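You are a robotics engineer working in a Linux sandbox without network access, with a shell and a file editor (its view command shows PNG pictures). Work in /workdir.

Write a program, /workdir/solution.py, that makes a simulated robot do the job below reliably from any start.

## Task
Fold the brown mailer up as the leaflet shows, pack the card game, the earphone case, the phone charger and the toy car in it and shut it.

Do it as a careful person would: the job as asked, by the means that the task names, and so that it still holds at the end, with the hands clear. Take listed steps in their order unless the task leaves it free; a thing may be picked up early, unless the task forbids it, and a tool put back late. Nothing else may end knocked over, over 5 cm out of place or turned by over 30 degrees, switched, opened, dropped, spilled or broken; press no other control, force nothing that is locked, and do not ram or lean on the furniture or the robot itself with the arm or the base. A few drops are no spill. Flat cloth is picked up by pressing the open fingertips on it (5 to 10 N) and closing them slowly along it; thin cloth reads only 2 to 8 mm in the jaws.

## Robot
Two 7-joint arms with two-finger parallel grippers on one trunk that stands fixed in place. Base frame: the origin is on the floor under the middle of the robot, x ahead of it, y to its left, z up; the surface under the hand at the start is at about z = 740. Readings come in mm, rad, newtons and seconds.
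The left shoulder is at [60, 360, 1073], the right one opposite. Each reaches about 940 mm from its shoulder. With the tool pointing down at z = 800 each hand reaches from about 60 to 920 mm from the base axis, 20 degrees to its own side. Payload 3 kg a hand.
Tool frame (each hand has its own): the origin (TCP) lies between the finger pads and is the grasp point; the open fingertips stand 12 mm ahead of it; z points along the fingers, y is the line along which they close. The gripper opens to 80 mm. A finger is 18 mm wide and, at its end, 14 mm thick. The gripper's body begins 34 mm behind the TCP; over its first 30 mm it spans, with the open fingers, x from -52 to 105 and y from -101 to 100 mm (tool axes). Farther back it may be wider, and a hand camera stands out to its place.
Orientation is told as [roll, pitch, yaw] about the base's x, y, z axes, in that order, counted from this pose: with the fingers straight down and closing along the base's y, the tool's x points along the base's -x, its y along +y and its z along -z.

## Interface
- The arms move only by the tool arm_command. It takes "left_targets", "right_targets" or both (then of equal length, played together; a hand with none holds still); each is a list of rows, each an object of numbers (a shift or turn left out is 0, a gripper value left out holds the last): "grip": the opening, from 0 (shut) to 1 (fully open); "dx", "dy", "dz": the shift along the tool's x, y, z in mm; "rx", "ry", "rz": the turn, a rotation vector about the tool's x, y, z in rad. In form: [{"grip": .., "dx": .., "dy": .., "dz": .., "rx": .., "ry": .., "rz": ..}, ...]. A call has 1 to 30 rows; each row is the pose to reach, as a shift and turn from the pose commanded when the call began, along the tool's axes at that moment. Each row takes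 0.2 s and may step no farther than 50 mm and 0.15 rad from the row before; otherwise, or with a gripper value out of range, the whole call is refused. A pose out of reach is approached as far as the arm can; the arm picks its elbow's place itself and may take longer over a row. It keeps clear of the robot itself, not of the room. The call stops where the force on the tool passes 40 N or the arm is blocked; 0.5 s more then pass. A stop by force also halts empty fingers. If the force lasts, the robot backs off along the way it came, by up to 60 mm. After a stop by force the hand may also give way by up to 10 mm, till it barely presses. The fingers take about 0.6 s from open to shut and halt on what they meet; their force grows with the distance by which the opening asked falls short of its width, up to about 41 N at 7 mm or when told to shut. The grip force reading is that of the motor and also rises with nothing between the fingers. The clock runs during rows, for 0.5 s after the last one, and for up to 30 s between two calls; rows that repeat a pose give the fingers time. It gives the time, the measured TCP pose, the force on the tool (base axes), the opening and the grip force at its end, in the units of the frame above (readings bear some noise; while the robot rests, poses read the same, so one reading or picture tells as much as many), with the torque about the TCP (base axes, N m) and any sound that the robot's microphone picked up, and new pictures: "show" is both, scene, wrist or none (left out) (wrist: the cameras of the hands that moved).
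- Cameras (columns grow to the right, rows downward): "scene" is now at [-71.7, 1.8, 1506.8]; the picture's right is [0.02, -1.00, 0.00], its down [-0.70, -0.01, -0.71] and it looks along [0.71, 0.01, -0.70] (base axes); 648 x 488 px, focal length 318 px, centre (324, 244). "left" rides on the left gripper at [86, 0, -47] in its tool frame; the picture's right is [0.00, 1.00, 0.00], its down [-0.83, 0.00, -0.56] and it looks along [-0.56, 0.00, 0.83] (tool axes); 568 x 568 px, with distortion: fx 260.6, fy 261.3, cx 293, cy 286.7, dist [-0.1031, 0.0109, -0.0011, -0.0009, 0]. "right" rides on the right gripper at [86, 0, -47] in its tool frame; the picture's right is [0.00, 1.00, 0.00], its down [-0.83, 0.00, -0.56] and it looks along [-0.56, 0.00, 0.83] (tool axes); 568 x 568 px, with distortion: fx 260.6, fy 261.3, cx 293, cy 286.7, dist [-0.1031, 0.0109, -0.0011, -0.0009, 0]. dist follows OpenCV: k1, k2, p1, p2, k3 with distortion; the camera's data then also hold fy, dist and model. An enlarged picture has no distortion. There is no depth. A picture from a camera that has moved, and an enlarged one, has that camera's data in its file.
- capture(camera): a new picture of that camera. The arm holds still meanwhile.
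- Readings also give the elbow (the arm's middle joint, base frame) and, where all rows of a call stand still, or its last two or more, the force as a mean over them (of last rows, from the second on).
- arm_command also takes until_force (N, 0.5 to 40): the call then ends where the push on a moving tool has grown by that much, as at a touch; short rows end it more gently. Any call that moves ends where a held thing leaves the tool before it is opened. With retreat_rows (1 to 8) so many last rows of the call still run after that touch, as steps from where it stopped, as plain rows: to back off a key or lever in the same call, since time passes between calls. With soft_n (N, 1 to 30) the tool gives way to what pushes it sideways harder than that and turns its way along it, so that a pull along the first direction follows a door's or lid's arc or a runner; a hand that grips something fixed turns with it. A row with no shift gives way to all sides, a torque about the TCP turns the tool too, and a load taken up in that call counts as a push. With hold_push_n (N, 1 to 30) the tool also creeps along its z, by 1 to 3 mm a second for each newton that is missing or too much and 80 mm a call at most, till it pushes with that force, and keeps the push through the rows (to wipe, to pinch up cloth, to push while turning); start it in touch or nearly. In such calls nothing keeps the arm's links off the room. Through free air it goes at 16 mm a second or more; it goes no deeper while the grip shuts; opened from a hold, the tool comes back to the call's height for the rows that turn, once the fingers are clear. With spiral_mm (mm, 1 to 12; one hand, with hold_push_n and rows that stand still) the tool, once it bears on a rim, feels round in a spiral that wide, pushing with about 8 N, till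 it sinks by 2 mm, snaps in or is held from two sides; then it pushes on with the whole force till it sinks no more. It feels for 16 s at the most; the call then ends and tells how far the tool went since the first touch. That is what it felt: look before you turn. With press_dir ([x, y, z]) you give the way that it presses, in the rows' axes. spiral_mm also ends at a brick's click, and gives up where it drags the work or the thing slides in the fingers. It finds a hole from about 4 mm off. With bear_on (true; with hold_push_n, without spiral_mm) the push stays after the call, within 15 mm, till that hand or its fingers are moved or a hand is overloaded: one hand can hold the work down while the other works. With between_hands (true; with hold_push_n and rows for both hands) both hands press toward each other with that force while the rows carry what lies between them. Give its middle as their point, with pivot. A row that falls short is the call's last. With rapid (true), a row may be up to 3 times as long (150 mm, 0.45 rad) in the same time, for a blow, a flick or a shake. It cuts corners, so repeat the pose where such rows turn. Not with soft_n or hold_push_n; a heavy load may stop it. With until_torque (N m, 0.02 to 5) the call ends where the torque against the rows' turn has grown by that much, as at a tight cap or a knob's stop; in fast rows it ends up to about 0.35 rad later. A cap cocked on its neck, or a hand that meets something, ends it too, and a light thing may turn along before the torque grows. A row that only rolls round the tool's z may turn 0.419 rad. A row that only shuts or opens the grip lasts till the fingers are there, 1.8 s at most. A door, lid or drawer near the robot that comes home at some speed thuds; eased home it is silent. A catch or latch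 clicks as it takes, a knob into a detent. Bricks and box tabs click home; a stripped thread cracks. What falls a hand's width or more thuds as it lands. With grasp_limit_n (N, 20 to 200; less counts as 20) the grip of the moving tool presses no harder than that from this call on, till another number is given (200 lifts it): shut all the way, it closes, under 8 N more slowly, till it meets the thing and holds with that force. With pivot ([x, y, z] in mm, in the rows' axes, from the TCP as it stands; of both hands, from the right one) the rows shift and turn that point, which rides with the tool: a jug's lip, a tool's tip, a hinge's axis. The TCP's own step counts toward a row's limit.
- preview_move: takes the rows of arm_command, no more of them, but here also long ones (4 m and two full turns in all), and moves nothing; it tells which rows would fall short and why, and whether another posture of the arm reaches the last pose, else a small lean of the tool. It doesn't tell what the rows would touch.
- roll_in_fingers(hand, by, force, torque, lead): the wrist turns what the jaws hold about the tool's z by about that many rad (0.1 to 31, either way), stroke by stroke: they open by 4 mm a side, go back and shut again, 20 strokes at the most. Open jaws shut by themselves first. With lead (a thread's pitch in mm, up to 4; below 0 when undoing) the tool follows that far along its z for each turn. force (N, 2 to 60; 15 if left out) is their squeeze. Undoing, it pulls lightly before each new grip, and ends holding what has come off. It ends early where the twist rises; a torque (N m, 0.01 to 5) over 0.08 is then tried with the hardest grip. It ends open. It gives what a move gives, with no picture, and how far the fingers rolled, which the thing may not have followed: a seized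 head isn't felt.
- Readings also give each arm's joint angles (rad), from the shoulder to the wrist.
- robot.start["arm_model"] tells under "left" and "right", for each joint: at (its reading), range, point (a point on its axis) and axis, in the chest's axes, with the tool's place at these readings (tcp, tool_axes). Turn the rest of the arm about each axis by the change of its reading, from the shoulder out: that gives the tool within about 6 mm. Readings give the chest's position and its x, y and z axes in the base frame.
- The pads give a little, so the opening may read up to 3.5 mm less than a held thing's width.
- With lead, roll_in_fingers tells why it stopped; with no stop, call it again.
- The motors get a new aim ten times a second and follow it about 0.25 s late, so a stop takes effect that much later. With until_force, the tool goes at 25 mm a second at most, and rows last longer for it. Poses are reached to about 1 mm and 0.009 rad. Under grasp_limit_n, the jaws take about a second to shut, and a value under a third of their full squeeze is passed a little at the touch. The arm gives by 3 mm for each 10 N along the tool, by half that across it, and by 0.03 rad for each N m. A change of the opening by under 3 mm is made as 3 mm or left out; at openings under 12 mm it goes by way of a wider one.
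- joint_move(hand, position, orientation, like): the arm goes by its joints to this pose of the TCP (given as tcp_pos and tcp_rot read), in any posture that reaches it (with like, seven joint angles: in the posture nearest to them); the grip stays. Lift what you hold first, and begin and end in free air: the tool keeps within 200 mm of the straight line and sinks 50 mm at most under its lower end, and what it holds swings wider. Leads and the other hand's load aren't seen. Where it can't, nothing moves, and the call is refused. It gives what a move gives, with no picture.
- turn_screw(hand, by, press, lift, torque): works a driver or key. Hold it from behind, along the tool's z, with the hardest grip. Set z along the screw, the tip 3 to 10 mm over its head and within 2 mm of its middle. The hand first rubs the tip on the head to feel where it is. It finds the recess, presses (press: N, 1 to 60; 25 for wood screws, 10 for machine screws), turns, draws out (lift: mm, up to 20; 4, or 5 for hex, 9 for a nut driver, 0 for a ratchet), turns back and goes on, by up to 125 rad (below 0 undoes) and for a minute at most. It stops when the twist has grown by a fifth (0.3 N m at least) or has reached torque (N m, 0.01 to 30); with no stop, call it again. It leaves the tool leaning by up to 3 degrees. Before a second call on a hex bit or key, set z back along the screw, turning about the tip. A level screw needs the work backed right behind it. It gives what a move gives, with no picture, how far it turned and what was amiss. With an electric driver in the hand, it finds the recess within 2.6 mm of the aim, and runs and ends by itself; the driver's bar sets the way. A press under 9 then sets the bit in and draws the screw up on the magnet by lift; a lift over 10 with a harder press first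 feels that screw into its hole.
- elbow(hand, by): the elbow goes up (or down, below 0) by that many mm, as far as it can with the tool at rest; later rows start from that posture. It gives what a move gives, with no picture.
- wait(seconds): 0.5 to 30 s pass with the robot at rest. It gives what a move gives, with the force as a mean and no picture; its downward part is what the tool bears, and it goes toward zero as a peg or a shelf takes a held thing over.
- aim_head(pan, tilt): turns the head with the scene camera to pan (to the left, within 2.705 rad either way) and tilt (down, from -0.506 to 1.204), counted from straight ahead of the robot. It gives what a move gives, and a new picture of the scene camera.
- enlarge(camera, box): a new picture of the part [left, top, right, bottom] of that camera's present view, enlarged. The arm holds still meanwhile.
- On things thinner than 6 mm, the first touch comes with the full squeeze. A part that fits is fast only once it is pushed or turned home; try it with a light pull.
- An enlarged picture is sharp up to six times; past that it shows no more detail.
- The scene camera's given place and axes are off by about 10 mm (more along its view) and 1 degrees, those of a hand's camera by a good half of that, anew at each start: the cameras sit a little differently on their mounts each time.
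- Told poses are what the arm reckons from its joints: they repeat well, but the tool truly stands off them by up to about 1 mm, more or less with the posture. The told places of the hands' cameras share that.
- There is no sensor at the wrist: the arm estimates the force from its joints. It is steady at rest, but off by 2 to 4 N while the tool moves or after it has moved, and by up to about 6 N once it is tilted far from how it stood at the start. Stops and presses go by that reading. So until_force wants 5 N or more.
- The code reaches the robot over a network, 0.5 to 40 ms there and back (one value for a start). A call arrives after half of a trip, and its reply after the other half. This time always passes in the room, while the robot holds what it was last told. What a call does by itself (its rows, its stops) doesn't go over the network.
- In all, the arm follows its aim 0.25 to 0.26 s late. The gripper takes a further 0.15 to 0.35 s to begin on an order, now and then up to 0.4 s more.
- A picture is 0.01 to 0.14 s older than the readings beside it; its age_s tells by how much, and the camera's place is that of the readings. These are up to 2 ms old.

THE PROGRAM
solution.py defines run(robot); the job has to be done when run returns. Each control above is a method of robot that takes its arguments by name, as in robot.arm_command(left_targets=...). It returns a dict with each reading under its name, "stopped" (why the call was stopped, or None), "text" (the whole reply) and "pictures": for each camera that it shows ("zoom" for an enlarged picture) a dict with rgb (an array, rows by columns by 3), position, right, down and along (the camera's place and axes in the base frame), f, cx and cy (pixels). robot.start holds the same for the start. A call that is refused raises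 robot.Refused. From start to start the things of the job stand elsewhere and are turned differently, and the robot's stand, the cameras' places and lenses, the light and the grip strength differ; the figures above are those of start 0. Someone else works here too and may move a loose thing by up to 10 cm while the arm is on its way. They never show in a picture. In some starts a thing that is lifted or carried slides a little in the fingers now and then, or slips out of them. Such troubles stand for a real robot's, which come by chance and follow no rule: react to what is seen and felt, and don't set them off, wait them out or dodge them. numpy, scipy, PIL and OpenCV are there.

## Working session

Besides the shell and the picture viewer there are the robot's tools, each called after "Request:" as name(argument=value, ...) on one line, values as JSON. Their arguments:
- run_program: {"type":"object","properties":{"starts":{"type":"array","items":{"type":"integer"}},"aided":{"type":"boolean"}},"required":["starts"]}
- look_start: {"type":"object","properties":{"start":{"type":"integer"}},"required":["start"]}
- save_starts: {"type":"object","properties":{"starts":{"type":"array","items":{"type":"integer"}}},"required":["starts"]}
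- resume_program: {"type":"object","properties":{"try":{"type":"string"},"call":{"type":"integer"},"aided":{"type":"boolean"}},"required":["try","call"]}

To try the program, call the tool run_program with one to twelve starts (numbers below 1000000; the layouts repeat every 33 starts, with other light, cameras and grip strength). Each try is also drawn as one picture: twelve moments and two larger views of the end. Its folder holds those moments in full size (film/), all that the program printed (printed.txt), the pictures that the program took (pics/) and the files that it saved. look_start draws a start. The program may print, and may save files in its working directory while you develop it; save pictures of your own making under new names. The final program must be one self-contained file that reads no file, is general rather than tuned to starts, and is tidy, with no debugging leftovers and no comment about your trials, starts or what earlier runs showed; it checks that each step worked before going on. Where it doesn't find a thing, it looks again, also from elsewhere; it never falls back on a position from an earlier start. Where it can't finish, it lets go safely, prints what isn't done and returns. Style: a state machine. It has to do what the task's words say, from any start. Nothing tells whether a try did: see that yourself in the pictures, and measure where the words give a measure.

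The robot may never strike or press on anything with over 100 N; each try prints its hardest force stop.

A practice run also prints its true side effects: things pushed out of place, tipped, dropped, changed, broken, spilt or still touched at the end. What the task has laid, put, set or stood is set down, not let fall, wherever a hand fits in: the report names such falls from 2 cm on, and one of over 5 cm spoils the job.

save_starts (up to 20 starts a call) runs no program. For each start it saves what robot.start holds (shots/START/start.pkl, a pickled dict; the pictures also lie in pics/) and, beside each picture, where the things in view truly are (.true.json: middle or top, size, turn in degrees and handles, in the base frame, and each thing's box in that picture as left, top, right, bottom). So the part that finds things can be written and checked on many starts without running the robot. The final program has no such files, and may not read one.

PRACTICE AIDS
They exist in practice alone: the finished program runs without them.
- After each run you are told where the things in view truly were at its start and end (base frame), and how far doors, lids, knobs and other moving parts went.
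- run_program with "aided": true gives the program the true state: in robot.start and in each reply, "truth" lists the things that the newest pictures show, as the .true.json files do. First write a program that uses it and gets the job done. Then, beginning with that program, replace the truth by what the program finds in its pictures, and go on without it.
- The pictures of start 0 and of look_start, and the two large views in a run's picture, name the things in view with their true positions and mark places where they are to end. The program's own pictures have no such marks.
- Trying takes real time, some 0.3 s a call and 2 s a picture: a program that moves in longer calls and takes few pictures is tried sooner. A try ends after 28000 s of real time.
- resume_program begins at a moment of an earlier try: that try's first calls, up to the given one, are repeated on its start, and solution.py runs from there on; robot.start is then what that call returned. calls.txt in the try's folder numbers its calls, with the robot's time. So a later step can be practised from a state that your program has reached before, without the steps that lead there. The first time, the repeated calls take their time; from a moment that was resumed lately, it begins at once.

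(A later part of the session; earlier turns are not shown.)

```bash
cd /workdir && wc -l src/*.py && cat src/a_geometry.py src/c_arms.py
```

```text
  144 src/a_geometry.py
  213 src/b_vision.py
  150 src/c_arms.py
  377 src/d_moves.py
   97 src/e_plan.py
  376 src/f_job.py
   85 src/z_dev.py
 1442 total
"""Folds a flat mailer, packs four things in it and shuts it.

Lengths are in mm and angles in degrees. Most poses are given in the mailer's frame: the origin
lies on the table under the middle of its base, x points to its right, y to its lid and z up.
"""
import re
from collections import Counter, namedtuple

import cv2
import numpy as np
from scipy.spatial.transform import Rotation

TABLE_Z = 740.0
LEFT, RIGHT = -1, 1
HAND = {LEFT: "left", RIGHT: "right"}


class StepFailed(Exception):
    """A step did not go as it should."""


# ---------------------------------------------------------------- geometry

def vec(*values):
    return np.array(values, float)


def cos_sin(angle):
    return vec(np.cos(np.radians(angle)), np.sin(np.radians(angle)))


def turn(x=0.0, y=0.0, z=0.0):
    """The matrix of a rotation vector."""
    return cv2.Rodrigues(np.radians(vec(x, y, z)))[0]


def wrap(angle):
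    return (angle + 180) % 360 - 180


def onto_table(points, places):
    """Base x and y of points in a thing's frame, for one place (x, y, yaw) or for many."""
    points, places = np.asarray(points, float), np.asarray(places, float)[..., None, :]
    c, s = cos_sin(places[..., 2])
    x, y = points[:, 0], points[:, 1]
    return np.stack([places[..., 0] + c * x - s * y, places[..., 1] + s * x + c * y], -1)


def into_frame(points, place):
    """The reverse of onto_table, for one place."""
    return (np.asarray(points, float)[..., :2] - place[:2]) @ turn(z=place[2])[:2, :2]


def rectangle(x0, x1, y0, y1):
    return np.array([(x0, y0), (x1, y0), (x1, y1), (x0, y1)], float)


def along_outline(corners, spacing):
    """Points along a polygon's sides, and the side's direction at each."""
    points, directions = [], []
    for a, b in zip(corners, np.roll(corners, -1, 0)):
        length = np.linalg.norm(b - a)
        count = max(1, int(length / spacing))
        points.append(a + np.outer((np.arange(count) + 0.5) / count, b - a))
        directions.append(np.tile((b - a) / length, (count, 1)))
    return np.vstack(points), np.vstack(directions)


# ---------------------------------------------------------------- shapes

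class Panel:
    """A convex slab that may hang on another by a hinge, as it lies when all is flat."""

    def __init__(self, outline, parent=None, hinge=(0, 0), axis=(0, 0), bottom=0.0, top=3.0):
        self.outline, self.parent = np.array(outline, float), parent
        self.hinge, self.axis = vec(*hinge, (bottom + top) / 2), vec(*axis, 0)
        points, directions = along_outline(self.outline, 7)
        self.corners = np.vstack([np.insert(self.outline, 2, z, 1) for z in (bottom, top)])
        self.points = np.vstack([np.insert(points, 2, z, 1) for z in (bottom, top)])
        self.directions = np.tile(np.insert(directions, 2, 0, 1), (2, 1))


def mailer_panels():
    ear = np.array([(90, 61.5), (143, 61.5), (143, 97), (118, 111), (90, 113)])
    wing = np.array([(82, 117), (96, 121), (110, 131), (122, 146), (131, 165), (131, 201), (82, 218)])
    inner = np.array([(158.3, -54.3), (214.5, -51), (214.5, 51), (158.3, 54.3)])
    tuck = [(-77, 224.4), (77, 224.4), (77, 257), (71, 271), (57, 277), (-57, 277), (-71, 271), (-77, 257)]
    panels = {
        "base": Panel(rectangle(-93.3, 93.3, -56.5, 56.5)),
        "front": Panel(rectangle(-90, 90, -114.5, -56.5), "base", (0, -56.5), (-1, 0)),
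        "back": Panel(rectangle(-90, 90, 56.5, 114.4), "base", (0, 56.5), (1, 0)),
        "lid": Panel(rectangle(-82, 82, 114.4, 224.4), "back", (0, 114.4), (1, 0)),
        "tuck": Panel(tuck, "lid", (0, 224.4), (1, 0)),
    }
    for side, name in HAND.items():
        for part, outline, parent, hinge in (
                ("front ear", ear * (1, -1), "front", 90), ("back ear", ear, "back", 90),
                ("wall", rectangle(93.3, 151.3, -57.5, 57.5), "base", 93.3),
                ("top", rectangle(151.3, 158.3, -54.5, 54.5), f"{name} wall", 151.3),
                ("inner wall", inner, f"{name} top", 158.3), ("wing", wing, "lid", 82)):
            panels[f"{name} {part}"] = Panel(outline * (side, 1), parent, (side * hinge, 0), (0, -side))
    return panels


def block(length, width, height, floor=0.0, bevel=0.0):
    def slab(inset, rise, parent):
        x, y = length / 2 - inset, width / 2 - inset
        corners = np.float32(np.vstack([rectangle(-x, x, bevel - y, y - bevel), rectangle(bevel - x, x - bevel, -y, y)]))
        return Panel(cv2.convexHull(corners)[:, 0], parent, bottom=floor + rise, top=floor + height - rise)

    return {"base": slab(0, bevel, None), "core": slab(bevel, 0, "base")}


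MAILER = mailer_panels()
TRAY_SIZE = vec(180, 225, 16)
TRAY = block(*TRAY_SIZE)
TRAY_FLOOR = 5.0


def panel_frames(shape, state):
    """Each panel's rotation and shift into the base frame. A state holds x, y, yaw and hinge angles."""
    frames = {}
    for name, panel in shape.items():
        if panel.parent is None:
            frames[name] = turn(z=state["yaw"]), vec(state["x"], state["y"], TABLE_Z)
        else:
            axes, shift = frames[panel.parent]
            fold = turn(*panel.axis * state.get(name, 0.0))
            frames[name] = axes @ fold, shift + axes @ (panel.hinge - fold @ panel.hinge)
    return frames


def placed(shape, state, what):
    """The corners or outline points of all panels in the base frame, panel by panel."""
    return [getattr(shape[name], what) @ axes.T + shift for name, (axes, shift) in panel_frames(shape, state).items()]


def place_of(state):
    return vec(state["x"], state["y"], state["yaw"])


def put_at(state, place):
    return dict(state, x=place[0], y=place[1], yaw=place[2])


# ---------------------------------------------------------------- poses

Pose = namedtuple("Pose", "position axes gap")
POINTING_DOWN = np.diag([-1.0, 1.0, -1.0])
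TIP, CAMERA_EDGE, FAR_EDGE = (0, 0, 12), (9, 0, 12), (-9, 0, 12)


def tool(yaw=0.0, lean_x=0.0, lean_y=0.0):
    """Tool axes. At yaw 0 the camera is toward -x and the jaws close along y; the hand leans toward +x and +y."""
    return turn(-lean_y, lean_x) @ turn(z=yaw) @ POINTING_DOWN


def pose(at, axes, gap=None, point=TIP):
    """The pose that brings a point of the tool to a place."""
    return Pose(vec(*at) - axes @ vec(*point), axes, gap)


def sided(side, at, yaw, out=0.0, back=0.0, gap=None, point=TIP):
    """A pose as given for the right side, mirrored for the left."""
    axes = tool(90 + side * (yaw - 90), side * out, back)
    return pose(vec(*at) * (side, 1, 1), axes, gap, vec(*point) * (1, side, 1))


def shifted(p, x=0.0, y=0.0, z=0.0):
    return p._replace(position=p.position + (x, y, z))


def drawn_back(p, distance):
    return shifted(p, *-distance * p.axes[:, 2])


def swung(p, centre, x=0.0, y=0.0, z=0.0):
    rotation = turn(x, y, z)
    return Pose(rotation @ (p.position - centre) + centre, rotation @ p.axes, p.gap)


def opened(p, gap):
    return p._replace(gap=gap)


def from_frame(p, place):
    """A pose in a thing's frame as one in the base frame."""
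    return shifted(swung(p, np.zeros(3), z=place[2]), place[0], place[1], TABLE_Z)


def to_frame(p, place):
    return swung(shifted(p, -place[0], -place[1], -TABLE_Z), np.zeros(3), z=-place[2])


def rotation_between(a, b):
    return Rotation.from_matrix(a.axes.T @ b.axes).as_rotvec()


# ---------------------------------------------------------------- the arms

class Arms:
    """Moves the hands along poses that are given in the frame at self.place."""

    ROW_TURN, CALL_ROWS, CALL_TURN = 0.13, 30, 2.9

    def __init__(self, robot):
        self.robot, self.reading = robot, robot.start
        self.place = vec(0, 0, 0)
        self.aim = {side: self.measured(side) for side in HAND}
        self.clicks = 0

    def measured(self, side):
        axes = Rotation.from_euler("xyz", self.reading[f"{HAND[side]}_tcp_rot"]).as_matrix() @ POINTING_DOWN
        return Pose(vec(*self.reading[f"{HAND[side]}_tcp_pos"]), axes, None)

    def here(self, side, gap=None):
        return opened(to_frame(self.aim[side], self.place), gap)

    def follow(self, poses, route, step):
        """Takes the frame along a route of places, with hands that ride in it, as far as they get."""
        ways = {side: [to_frame(from_frame(p, place), self.place) for place in route] for side, p in poses.items()}
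        self.place = route[-max(self.move(ways, step, may_stop=True), 1)]

    def gap(self, side):
        return self.reading[f"{HAND[side]}_finger_gap"]

    def wait(self, seconds):
        self.reading = self.robot.wait(seconds=seconds)

    def move(self, ways, step=40.0, may_stop=False, **options):
        """Plays a list of poses for each hand named, in rows of at most `step` mm (one number, or one for each pose).

        Where a stop is allowed for, by may_stop or until_force, it returns how many poses were not reached.
        """
        length = max(map(len, ways.values()))
        ways = {side: [from_frame(p, self.place) for p in way + way[-1:] * (length - len(way))]
                for side, way in ways.items()}
        steps = np.resize(step, length)
        while True:
            rows, reached = self.rows(ways, steps)
            stopped, done = self.send(rows, options)
            ways = {side: way[reached[done]:] for side, way in ways.items()}
            steps = steps[reached[done]:]
            if stopped and "left the tool" not in stopped:
                if may_stop or "until_force" in options:
                    return max(len(steps), 1)
                raise StepFailed(f"a hand was stopped: {stopped}")
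            if not len(steps):
                return 0

    def rows(self, ways, steps):
        """The rows of the next call, and how many poses of the ways are reached after each number of rows."""
        rows, reached, last = [], [0], dict(self.aim)
        for number, step in enumerate(steps):
            legs = {side: (way[number].position - last[side].position, rotation_between(last[side], way[number]))
                    for side, way in ways.items()}
            count = int(np.ceil(max(max(np.linalg.norm(shift) / step, np.linalg.norm(spin) / self.ROW_TURN, 1)
                                    for shift, spin in legs.values()) - 1e-6))
            for part in np.arange(1, count + 1) / count:
                row = {side: Pose(last[side].position + part * shift, last[side].axes @ turn(*np.degrees(part * spin)),
                                  ways[side][number].gap) for side, (shift, spin) in legs.items()}
                if len(rows) == self.CALL_ROWS or any(
                        np.linalg.norm(rotation_between(self.aim[side], row[side])) > self.CALL_TURN for side in row):
                    return rows, reached
                rows.append(row)
                reached.append(number + (part == 1))
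            last = rows[-1]
        return rows, reached

    def send(self, rows, options):
        """One call. Returns why it stopped, if it did, and how many of its rows are done."""
        targets = {}
        for side in rows[0]:
            begin, listed = self.aim[side], []
            for row in rows:
                numbers = np.r_[begin.axes.T @ (row[side].position - begin.position), rotation_between(begin, row[side])]
                listed.append(dict(zip(("dx", "dy", "dz", "rx", "ry", "rz"), map(float, numbers))))
                if row[side].gap is not None:
                    listed[-1]["grip"] = float(np.clip(row[side].gap / 80, 0, 1))
            targets[f"{HAND[side]}_targets"] = listed
        self.reading = self.robot.arm_command(**targets, **options)
        lines = self.reading["text"].splitlines()
        self.clicks += sum(line.count("click") for line in lines if line.startswith("heard"))
        stopped = self.reading["stopped"] and next((line for line in lines if line.startswith("stopped")), "stopped")
        for side, wanted in rows[-1].items():
            found = self.measured(side)
            astray = (np.linalg.norm(found.position - wanted.position) > 22
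                      or np.linalg.norm(rotation_between(found, wanted)) > 0.1)
            self.aim[side] = found if stopped or astray else wanted
            if astray and not stopped:
                stopped = f"the {HAND[side]} hand fell short"
        at_row = re.search(r"stopped in row (\d+)", stopped or "")
        return stopped, int(at_row.group(1)) - 1 if at_row else len(rows)
```

```bash
cd /workdir && cat src/d_moves.py
```

```text
# ---------------------------------------------------------------- sliding the flat blank

def drag_tips(place, sides, yaw):
    """Shut fingers that bear on the blank with one corner, side by side when the blank has the yaw given."""
    lean = 18 if place[0] < 540 else -18
    across = turn(z=-yaw)
    tips = {}
    for side in sides:
        axes = across @ tool(180 - 90 * side, lean)
        at = vec(15, 30, 0.3) + across @ vec(0, -100 * side * (len(sides) - 1), 0)
        tips[side] = pose(at, axes, 0, (0, 14 * np.sign(-axes[2, 1]), 12))
    return tips


def drag_blank(arms, tips, route):
    arms.move({side: [shifted(tip, z=z) for z in (70, 9, 0)] for side, tip in tips.items()}, step=(45, 30, 5))
    arms.follow(tips, route, step=14)
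    arms.move({side: [shifted(arms.here(side), z=z) for z in (12, 70)] for side in tips}, step=(10, 40))


# ---------------------------------------------------------------- front and back wall
# A crease springs back by about half, so every flap is bent well past the angle at which it is to stay.
# These two folds are made with the blank's left part over the table's edge, where a finger gets under it.

def front_push(angle):
    """Shut fingers under the front wall's edge, and from 60 degrees on against its outer face."""
    c, s = cos_sin(angle)
    lean = np.interp(angle, (100, 170), (30, 18))
    axes = tool(90, np.interp(angle, (40, 80), (-8, 0)), -lean)
    if angle <= 60:
        return pose((-70, -48.5 - 58 * c - 1.5 * s, -12.4 + 58 * s - 1.5 * c), axes, 0, FAR_EDGE)
    r = np.interp(angle, (60, 120, 180), (42, 46, 47))
    rise = max(0, 18 * cos_sin(angle + lean - 180)[1])
    return pose((-70, -56.5 - r * c - 1.5 * s, 1.5 + r * s - 1.5 * c + rise), axes, 0, FAR_EDGE)


def fold_front(arms, most=147):
    def hold(z):
        return pose((52, 21, z), tool(270, 0, 26), 50, CAMERA_EDGE)

    def finger(y, z):
        return pose((-70, y, z), tool(90, -8, -30), 0, FAR_EDGE)

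    arms.move({LEFT: [hold(90), hold(45), hold(9), hold(5), hold(-5)],
               RIGHT: [finger(-130, 100), finger(-128, 55), finger(-126, 10), finger(-122, -8), finger(-112, -21)]},
              step=(40, 40, 40, 16, 6))
    angles = (0, 10, 20, 30, 40, 50, 60, 75, 90, 105, 120, 135, most)
    arms.move({RIGHT: [finger(-106.5, -21)] + [front_push(angle) for angle in angles]}, step=12)
    arms.wait(6)
    arms.move({RIGHT: [front_push(angle) for angle in (140, 120, 100, 80)] + [finger(-110, 75)]}, step=20)
    arms.move({LEFT: [hold(20), shifted(hold(80), y=90)], RIGHT: [finger(-112, 85), finger(-150, 130)]}, step=(10, 40))


def back_finger(y, z, lean, x=-62):
    return pose((x, y, z), tool(270, np.interp(x, (-60, -30), (-9, 0)), lean), 0, FAR_EDGE)


def back_push(angle, x=-62, lean=None):
    """Shut fingers under the back wall's top crease, and from 40 degrees on against its outer face."""
    c, s = cos_sin(angle)
    lean = lean or np.interp(angle, (0, 20, 45, 90), (45, 55, 62, 55))
    if angle <= 40:
        return back_finger(49.5 + 58 * c + 1.5 * s, -5.5 + 58 * s - 1.5 * c, lean, x)
    r = np.interp(angle, (40, 90, 150), (47, 45, 47))
    return back_finger(56.5 + r * c + 1.5 * s, 1.5 + r * s - 1.5 * c, lean, x)


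def fold_back(arms, most=165):
    """The left hand lifts the lid by its far end, slides down it to the back wall and pushes that over."""
    def hold(y, z, lean=24):
        return pose((45, y, z), tool(90, 0, -lean), 50, CAMERA_EDGE)

    arms.move({RIGHT: [hold(-40, 95), hold(5, 80), hold(-5, 30), hold(-18, 9), hold(-18, 5), hold(-18, -6)],
               LEFT: [back_finger(y, z, 30) for y, z in ((270, 120), (290, 75), (290, 45), (289, 10), (285, -8), (275, -21))]},
              step=(40, 40, 40, 40, 16, 6))
    arms.move({LEFT: [back_finger(*row) for row in (
        (268, -21, 30), (266, 5, 30), (260, 45, 30), (244, 88, 40), (220, 125, 52), (185, 150, 60),
        (155, 110, 60), (132, 60, 58), (120, 20, 52), (116, -5, 48))]}, step=25)
    arms.move({LEFT: [back_finger(107, -5, 48)] + [back_push(angle) for angle in (10, 20, 30, 40, 52, 65, 80)]}, step=14)
    arms.move({LEFT: [back_push(*row) for row in ((92, -60, 49), (105, -50, 42), (118, -30, 39), (128, -6, 38), (136, -8, 37))],
               RIGHT: [hold(-18, -6, lean) for lean in (25, 26, 27, 28, 29)]}, step=12)
    arms.move({LEFT: [back_push(angle, -8, 36) for angle in (138, 141, 144, 146)],
               RIGHT: [hold(*row) for row in ((-16, 10, 29), (-10, 30, 30), (-8, 55, 32), (-4, 80, 35), (0, 88, 36),
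                                              (-50, 80, 36), (-120, 80, 36), (-190, 110, 25))]},
              step=(14, 14, 14, 14, 14, 40, 40, 40))
    arms.move({LEFT: [back_push(angle, -8, lean) for angle, lean in ((148, 31), (154, 25), (160, 20), (most, 16))]}, step=8)
    arms.wait(12)
    arms.move({LEFT: [back_push(angle, -8, lean) for angle, lean in ((155, 22), (140, 30), (120, 37), (100, 38), (80, 38))]
               + [back_finger(115, 40, 38, -8), back_finger(215, 70, 38, -8)]}, step=25)


# ---------------------------------------------------------------- holding and carrying the box

Grip = namedtuple("Grip", "side x lean opening")


def on_front_wall(grip, angle=90.0, above=0.0, gap=0):
    """Jaws astride the front wall, x from its middle, with the hand leaning out to its own side."""
    c, s = cos_sin(angle)
    x, r = grip.x + above * np.tan(np.radians(grip.lean)), 41 + above
    return sided(grip.side, (x, -56.5 - r * c, 1.5 + r * s), 180, grip.lean, angle - 90, gap)


def take_box(arms, grip, angle=90.0):
    way = [on_front_wall(grip, angle, above, grip.opening) for above in (90, 40, 0)]
    way += [on_front_wall(grip, angle)] * 3 + [on_front_wall(grip)]
    arms.move({grip.side: way}, step=(45, 40, 20, 10, 10, 10, 10))


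def leave_box(arms, grip):
    wide = arms.here(grip.side, min(grip.opening, 30))
    arms.move({grip.side: [wide, wide, wide, drawn_back(wide, 65)]}, step=25)


def carry_box(arms, grip, route):
    """Takes the held box along a route of places, just off the table."""
    arms.follow({grip.side: shifted(arms.here(grip.side, 0), z=4)}, route, step=[12] + [30] * (len(route) - 1))
    arms.move({grip.side: [shifted(arms.here(grip.side, 0), z=-4)]})


# ---------------------------------------------------------------- ears and side walls

def front_ear_push(side, angle, clear=0.0):
    c, s = cos_sin(angle)
    r, d = np.interp(angle, (0, 40, 150), (44, 39, 38)), np.interp(angle, (0, 90, 165), (14, 13, 12)) + clear
    yaw, out = (np.interp(angle, (0, 120), values) for values in ((150, 138), (20, 8)))
    return sided(side, (90 + r * c + d * s, -56.5 + r * s - d * c, 32), yaw, out, 0, 0)


def back_ear_push(side, angle, clear=0.0):
    c, s = cos_sin(angle)
    d, r, z, yaw, out, back = (np.interp(angle, (15, 60, 140), values) for values in (
        (19, 14, 10), (44, 39, 38), (28, 33, 34), (180, 152, 110), (34, 26, 7), (-22, -12, -13)))
    return sided(side, (90 + r * c + (d + clear) * s, 60 - r * s + (d + clear) * c, z), yaw, out, back, 0)


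def fold_ears(arms, side):
    """Pushes both ears round onto their walls, then pinches the back one and draws the back wall in with it."""
    def pinch(y, z, gap):
        return sided(side, (91, y, z), 90, 0, -5, gap)

    arms.move({side: [sided(side, (150, -90, 100), 150, 20, 0, 0), front_ear_push(side, 0, 18)]})
    arms.move({side: [front_ear_push(side, angle) for angle in (0, 20, 40, 60, 80, 100, 120, 140, 155, 166)]}, step=14)
    arms.move({side: [shifted(front_ear_push(side, 155, 2), z=45), sided(side, (150, 10, 85), 165, 30, -10, 0),
                      sided(side, (180, 75, 50), 180, 34, -22), sided(side, (168, 104, 32), 180, 34, -22),
                      back_ear_push(side, -25, 6)]}, step=30)
    arms.move({side: [back_ear_push(side, angle) for angle in (-20, 0, 20, 40, 60, 80, 100, 120, 140, 155, 170, 180)]}, step=14)
    arms.move({side: [shifted(back_ear_push(side, 165, 2), z=45), pinch(25, 88, 44), pinch(25, 88, 44), pinch(36, 40, 44)]
               + [pinch(36, 40, 0)] * 4}, step=25)
    arms.move({side: [swung(pinch(36, 40, 0), vec(0, 56.5, 1.5), x=angle) for angle in (6, 12, 16, 20)]}, until_force=12)
    wide = arms.here(side, 30)
    arms.move({side: [wide, wide, wide, shifted(wide, z=70)]}, step=25)


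def on_inner_wall(wall, folds, r):
    """The point (x, z) of the inner wall's outer face, r from its crease, given the wall's and the two top folds' angles."""
    return (vec(93.3, 1.5) + 58 * cos_sin(wall) + 7 * cos_sin(wall + folds / 2)
            + r * cos_sin(wall + folds) + 1.5 * cos_sin(wall + folds - 90))


def side_finger(side, at, lean, gap, corner):
    """The inner finger at a point (x, z): its pad for corner 0, its back for corner 14."""
    return sided(side, (at[0], -5, at[1]), 90, lean, -7, gap, (0, gap / 2 + corner, 12))


def roll_side(arms, side):
    """The holding hand tips the box so that a finger gets under the side's end. That finger rolls it up and over."""
    grip = arms.here(-side, 0)

    def tipped(angle):
        return swung(grip, vec(-93 * side, 0, 0), y=-angle * side)

    def finger(*at):
        return side_finger(side, at, 22, 0, 14)

    arms.move({side: [finger(232, 90), finger(232, 40), finger(228, 22), finger(219, 15), finger(207, 15)],
               -side: [grip, tipped(6.5)]}, step=(40, 40, 12, 12, 12))
    way = [finger(207, 22)] + [finger(*on_inner_wall(*angles, 57) - (5, 9)) for angles in ((16, 13), (24, 20))]
    way += [side_finger(side, on_inner_wall(wall, folds, r), lean, gap, corner) for wall, folds, r, lean, gap, corner in (
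        (34, 28, 47, 25, 10, 14), (45, 36, 47, 25, 25, 14), (58, 48, 47, 25, 40, 14), (70, 60, 47, 25, 55, 14),
        (82, 72, 46, 25, 62, 12), (90, 85, 45, 25, 62, 6), (90, 100, 44, 22, 60, 0))]
    arms.move({side: way, -side: [tipped(5), grip]}, step=12)
    way = []
    for folds, lean in ((115, 14), (130, 5), (145, -4), (158, -10)):
        at = on_inner_wall(90, folds, 42)
        way.append(side_finger(side, at, lean, (98.5 - at[0]) / cos_sin(lean)[0] + 1, 0))
    way += [sided(side, (x, -5, 25), 90, lean, -7, gap) for x, lean, gap in (
        (88, -7, 19), (89, -4, 14), (90.5, -1, 9), (90.5, 0, 4), (90.5, 0, 4), (90.5, 0, 4))]
    arms.move({side: way}, step=[8] * 4 + [3] * 6)


def latch_side(arms, side, reach=115):
    """The inner finger pushes the inner wall out and down till its tabs meet their slots."""
    def jaws(x, z):
        return sided(side, (x, -28, z), 90, 0, 0, 30)

    arms.move({side: [arms.here(side, 30), jaws(92, 27), jaws(reach, 27), jaws(reach, 20), jaws(reach, 10), jaws(reach, 10),
                      jaws(95, 12), jaws(89.8, 27)]}, step=(10, 20, 5, 3, 3, 3, 6, 10))


def leave_side(arms, side):
    arms.move({side: [sided(side, (89.8, -20, 100), 90, 0, 0, 30)]})


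# ---------------------------------------------------------------- packing

Item = namedtuple("Item", "name looks_like length width height bevel grip_depth x floor lean", defaults=[(0, 0)])
ITEMS = (Item("card game", is_green, 68, 45, 17, 0, 10, -34, 3),
         Item("earphone case", blackness, 58, 44, 20, 4.5, 12, 33, 3),
         Item("toy car", is_red, 70, 30, 19, 4, 15, -34, 20),
         Item("phone charger", whiteness, 46, 36, 20, 2.5, 15, 33, 23))


def on_item(item, floor, above=0.0, slack=10):
    """Jaws astride the item, in its own frame."""
    return drawn_back(pose((0, 0, floor + item.height - item.grip_depth), tool(0, *item.lean), item.width + slack), above)


def pick_item(arms, side, item, floor):
    grip = on_item(item, floor)
    arms.move({side: [on_item(item, floor, item.grip_depth + 12)]}, step=30)
    if arms.move({side: [grip]}, step=8, until_force=9):
        if arms.here(side).position[2] - grip.position[2] > item.grip_depth - 2:
            raise StepFailed(f"a finger came down on the {item.name} or its neighbour")
        arms.move({side: [arms.here(side, item.width + 2)] * 2})
        arms.move({side: [opened(grip, None)]}, step=8, until_force=9)
    arms.move({side: [arms.here(side, 0)]}, grasp_limit_n=25)
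    if abs(arms.gap(side) - item.width) > 7:
        raise StepFailed(f"the fingers did not close on the {item.name}")
    arms.move({side: [shifted(arms.here(side), z=z) for z in (15, 35)]}, step=(8, 20))


def in_box(item, above):
    """The held item over its place. For the lower layer the hand leans so that it clears the side wall."""
    lean = -6 * np.sign(item.x) if item.floor < 10 else 0
    return pose((item.x, 2, item.floor + item.height / 2 + above), tool(90, lean, item.lean[0]), None,
                (0, 0, 12 - item.grip_depth + item.height / 2))


def round_the_lid(far, first, last, lean=0.0):
    """The way from a point beside the box to its open top, in front of the lid and its wing, between two heights."""
    x, y = far[:2]
    points = [(x, y)] + ([(max(0.8 * x, 240), -10)] if y > -10 else []) + [(min(x, 200), min(0.5 * y, -10))]
    return [pose((*point, z), tool(90, 0, lean)) for point, z in zip(points, np.linspace(first, last, len(points)))]


def put_item(arms, side, item):
    arms.move({side: [in_box(item, 16)]}, step=25)
    arms.move({side: [in_box(item, -2)]}, step=5, until_force=7)
    if arms.here(side).position[2] - in_box(item, 0).position[2] > 15:
        raise StepFailed(f"the {item.name} met something above its place")
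    wide = arms.here(side, item.width + 8)
    arms.move({side: [wide, wide, wide, drawn_back(wide, 25), in_box(item, 110 - item.floor)]}, step=(10, 10, 10, 12, 30))


# ---------------------------------------------------------------- wings, tuck flap and lid
# The lid's slope is 0 when it is shut and 90 when it stands upright.

LID_HINGE = vec(0, 56.5, 59.4)


def rising(slope):
    c, s = cos_sin(slope)
    return vec(0, -c, s)


def with_lid(p, slope):
    """A pose that is given for the upright lid, taken along to another slope."""
    return swung(p, LID_HINGE, x=90 - slope)


def wing_fork(side, angle, slope, gap, r=31, up=70):
    astride = sided(side, LID_HINGE + (82 + r, 0, up), 180, 25, 0, gap)
    return with_lid(swung(astride, LID_HINGE + (82 * side, 0, 0), z=-side * angle), slope)


def wing_edge(angle):
    """Where a wing's free edge is: its x, and how far in front of the lid."""
    c, s = cos_sin(angle)
    return vec(82 + 49 * c + 1.5 * s, 49 * s - 1.5 * c)


def wing_push(side, angle, slope, clear=0.0):
    x, ahead = wing_edge(angle)
    at = LID_HINGE + (x + clear, 0, 0) + 72 * rising(slope) + ahead * rising(slope - 90)
    return sided(side, at, 180, 35, np.interp(slope, (35, 110), (-20, 15)), 0, FAR_EDGE)


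def wing_jaws(side, x, ahead, gap, slope, out=69, up=70):
    """Jaws across the lid's side edge, told by the front pad's upper corner."""
    return with_lid(sided(side, LID_HINGE + (x, -ahead, up), 180, out, 0, gap, (-9, gap / 2, 12)), slope)


def fold_wings(arms, slope=110.0):
    """Both hands bend the wings in, clamp them flat on the lid and stand the lid upright."""
    def both(make, rows, step):
        arms.move({side: [make(side, *row) for row in rows] for side in HAND}, step=step)

    def on_edge(side, angle, out, clear=0.0):
        return wing_jaws(side, *wing_edge(angle) + (clear, -10), 54, slope, out)

    def clamp(side, slope, up):
        return opened(wing_jaws(side, 52, 4.5, 6, slope, up=up), 0)

    both(sided, [((200, 50, 190), 180, 25, 10, 50)], 45)
    both(wing_fork, [(0, slope, 50, 85, 85), (0, slope, 50)], (40, 25))
    both(wing_fork, [(angle, slope, 6) for angle in (0, 0, 0, 0, 7, 14, 21, 28, 35, 42, 49, 55)], 40)
    slope -= 3
    both(wing_fork, [(42, slope, 6), (30, slope, 20), (22, slope, 36), (15, slope, 36, 80, 75)], 20)
    both(wing_push, [(20, slope, 25)] * 3 + [(20, slope, 8)], 20)
    both(wing_push, [(angle, slope - angle / 45) for angle in (22, 35, 48, 60, 72, 88)], 9)
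    slope -= 2
    both(wing_push, [(70, slope), (50, slope), (42, slope, 18)], 12)
    both(on_edge, [(42, 50, 22), (42, 60, 18), (42, 60, 18), (42, 60, 6), (45, 61), (60, 63), (75, 66), (90, 69)],
         [12] * 4 + [9] * 4)
    both(wing_jaws, [(*row, slope) for row in ((74, 39, 54), (67, 38, 44), (59, 35, 38), (54, 28, 30), (52, 19, 21), (52, 10, 12))], 5)
    both(clamp, [(slope, 70)] * 4 + [(upright, 68.5) for upright in np.linspace(slope, 90, 5)], 5)
    arms.wait(3)


def leave_wing(arms, side):
    way = [wing_jaws(side, *row, 90) for row in ((52, 12, 20), (55, 24, 36), (62, 35, 48), (75, 38, 50), (105, 38, 50))]
    arms.move({side: way + [wing_jaws(side, 140, 38, 50, 90, 50, 85)]}, step=(6, 6, 6, 10, 20, 30))


def across_lid(lean, out=24):
    return turn(x=-lean) @ tool(180, out)


def on_tuck(angle, slope, r):
    return LID_HINGE + 110 * rising(slope) + r * rising(slope - angle) + 1.5 * rising(slope - angle + 90)


def tuck_push(angle, slope, lean, r, corner):
    """The front finger on the tuck flap: its pad for corner 0, its back for corner 14."""
    return pose(on_tuck(angle, slope, r), across_lid(lean), 38, (9, 19 + corner, 12))


def straddle(angle, slope, lean):
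    """Jaws over the lid's front crease, with one fingertip on the tuck flap and one on the lid."""
    normal = rising(slope + 90)
    rear = on_tuck(angle, slope, 0) - LID_HINGE + 38 * rising(180 + lean)
    return tuck_push(angle, slope, lean, (1.5 - rear @ normal) / (rising(slope - angle) @ normal), 0)


def lid_push(slope, r, lean, gap, above=0.0):
    return pose(LID_HINGE + r * rising(slope) + (1.5 + above) * rising(slope + 90), across_lid(lean), gap, (9, -gap / 2, 12))


def backstop(y, z):
    return pose((0, y, z), tool(270, 0, 28), 70, FAR_EDGE)


def fold_tuck(arms):
    """The right hand leaves its wing and bends the tuck flap over, while the left one holds the lid."""
    leave_wing(arms, RIGHT)
    first = tuck_push(0, 90, 5, 43, 14)
    arms.move({RIGHT: [pose((140, 80, 215), across_lid(5, 40), 38), pose((80, 105, 235), across_lid(5), 38),
                       shifted(first, y=14, z=22), shifted(first, y=10)]}, step=(40, 40, 30, 15))
    way = [tuck_push(angle, 90, *row) for angle, *row in (
        (0, 5, 43, 14), (15, 7, 43, 14), (30, 9, 44, 14), (45, 11, 45, 14), (60, 13, 46, 14), (76, 15, 47, 14), (95, 17, 37, 0))]
    arms.move({RIGHT: way + [straddle(108, 90, 18), straddle(112, 90, 18)]}, step=7)
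    leave_wing(arms, LEFT)


def lower_lid(arms):
    """The right hand takes the lid down and leads the tuck flap in; the left one keeps the box from sliding."""
    arms.move({RIGHT: [straddle(112, *row) for row in ((82, 13), (74, 7), (66, 1), (58, -6), (50, -13), (44, -19))]}, step=8)
    arms.move({LEFT: [pose((-170, 110, 150), tool(350, -25, 15), 70), pose((-130, 105, 100), tool(300, -10, 20), 70),
                      shifted(backstop(80, 55), x=-25), backstop(72, 46), backstop(58, 46)]}, step=(40, 40, 40, 25, 8))
    way = [straddle(*row) for row in ((116, 40, -22), (120, 35, -24), (122, 30, -24), (121, 26, -24), (117, 22, -24))]
    way += [lid_push(slope, r, -24, gap) for slope, r, gap in ((20, 73, 46), (17, 72, 56), (13, 71, 64), (8, 70, 64))]
    arms.move({RIGHT: way + [lid_push(0, 69, -20, 64), lid_push(0, 69, -20, 64, -5)]}, step=[5] * 10 + [3])
    arms.move({RIGHT: [lid_push(0, 69, -20, 64, above) for above in (10, 90)],
               LEFT: [backstop(70, 55), pose((-70, 85, 110), tool(270, -10, 22), 70)]}, step=(8, 30))
```

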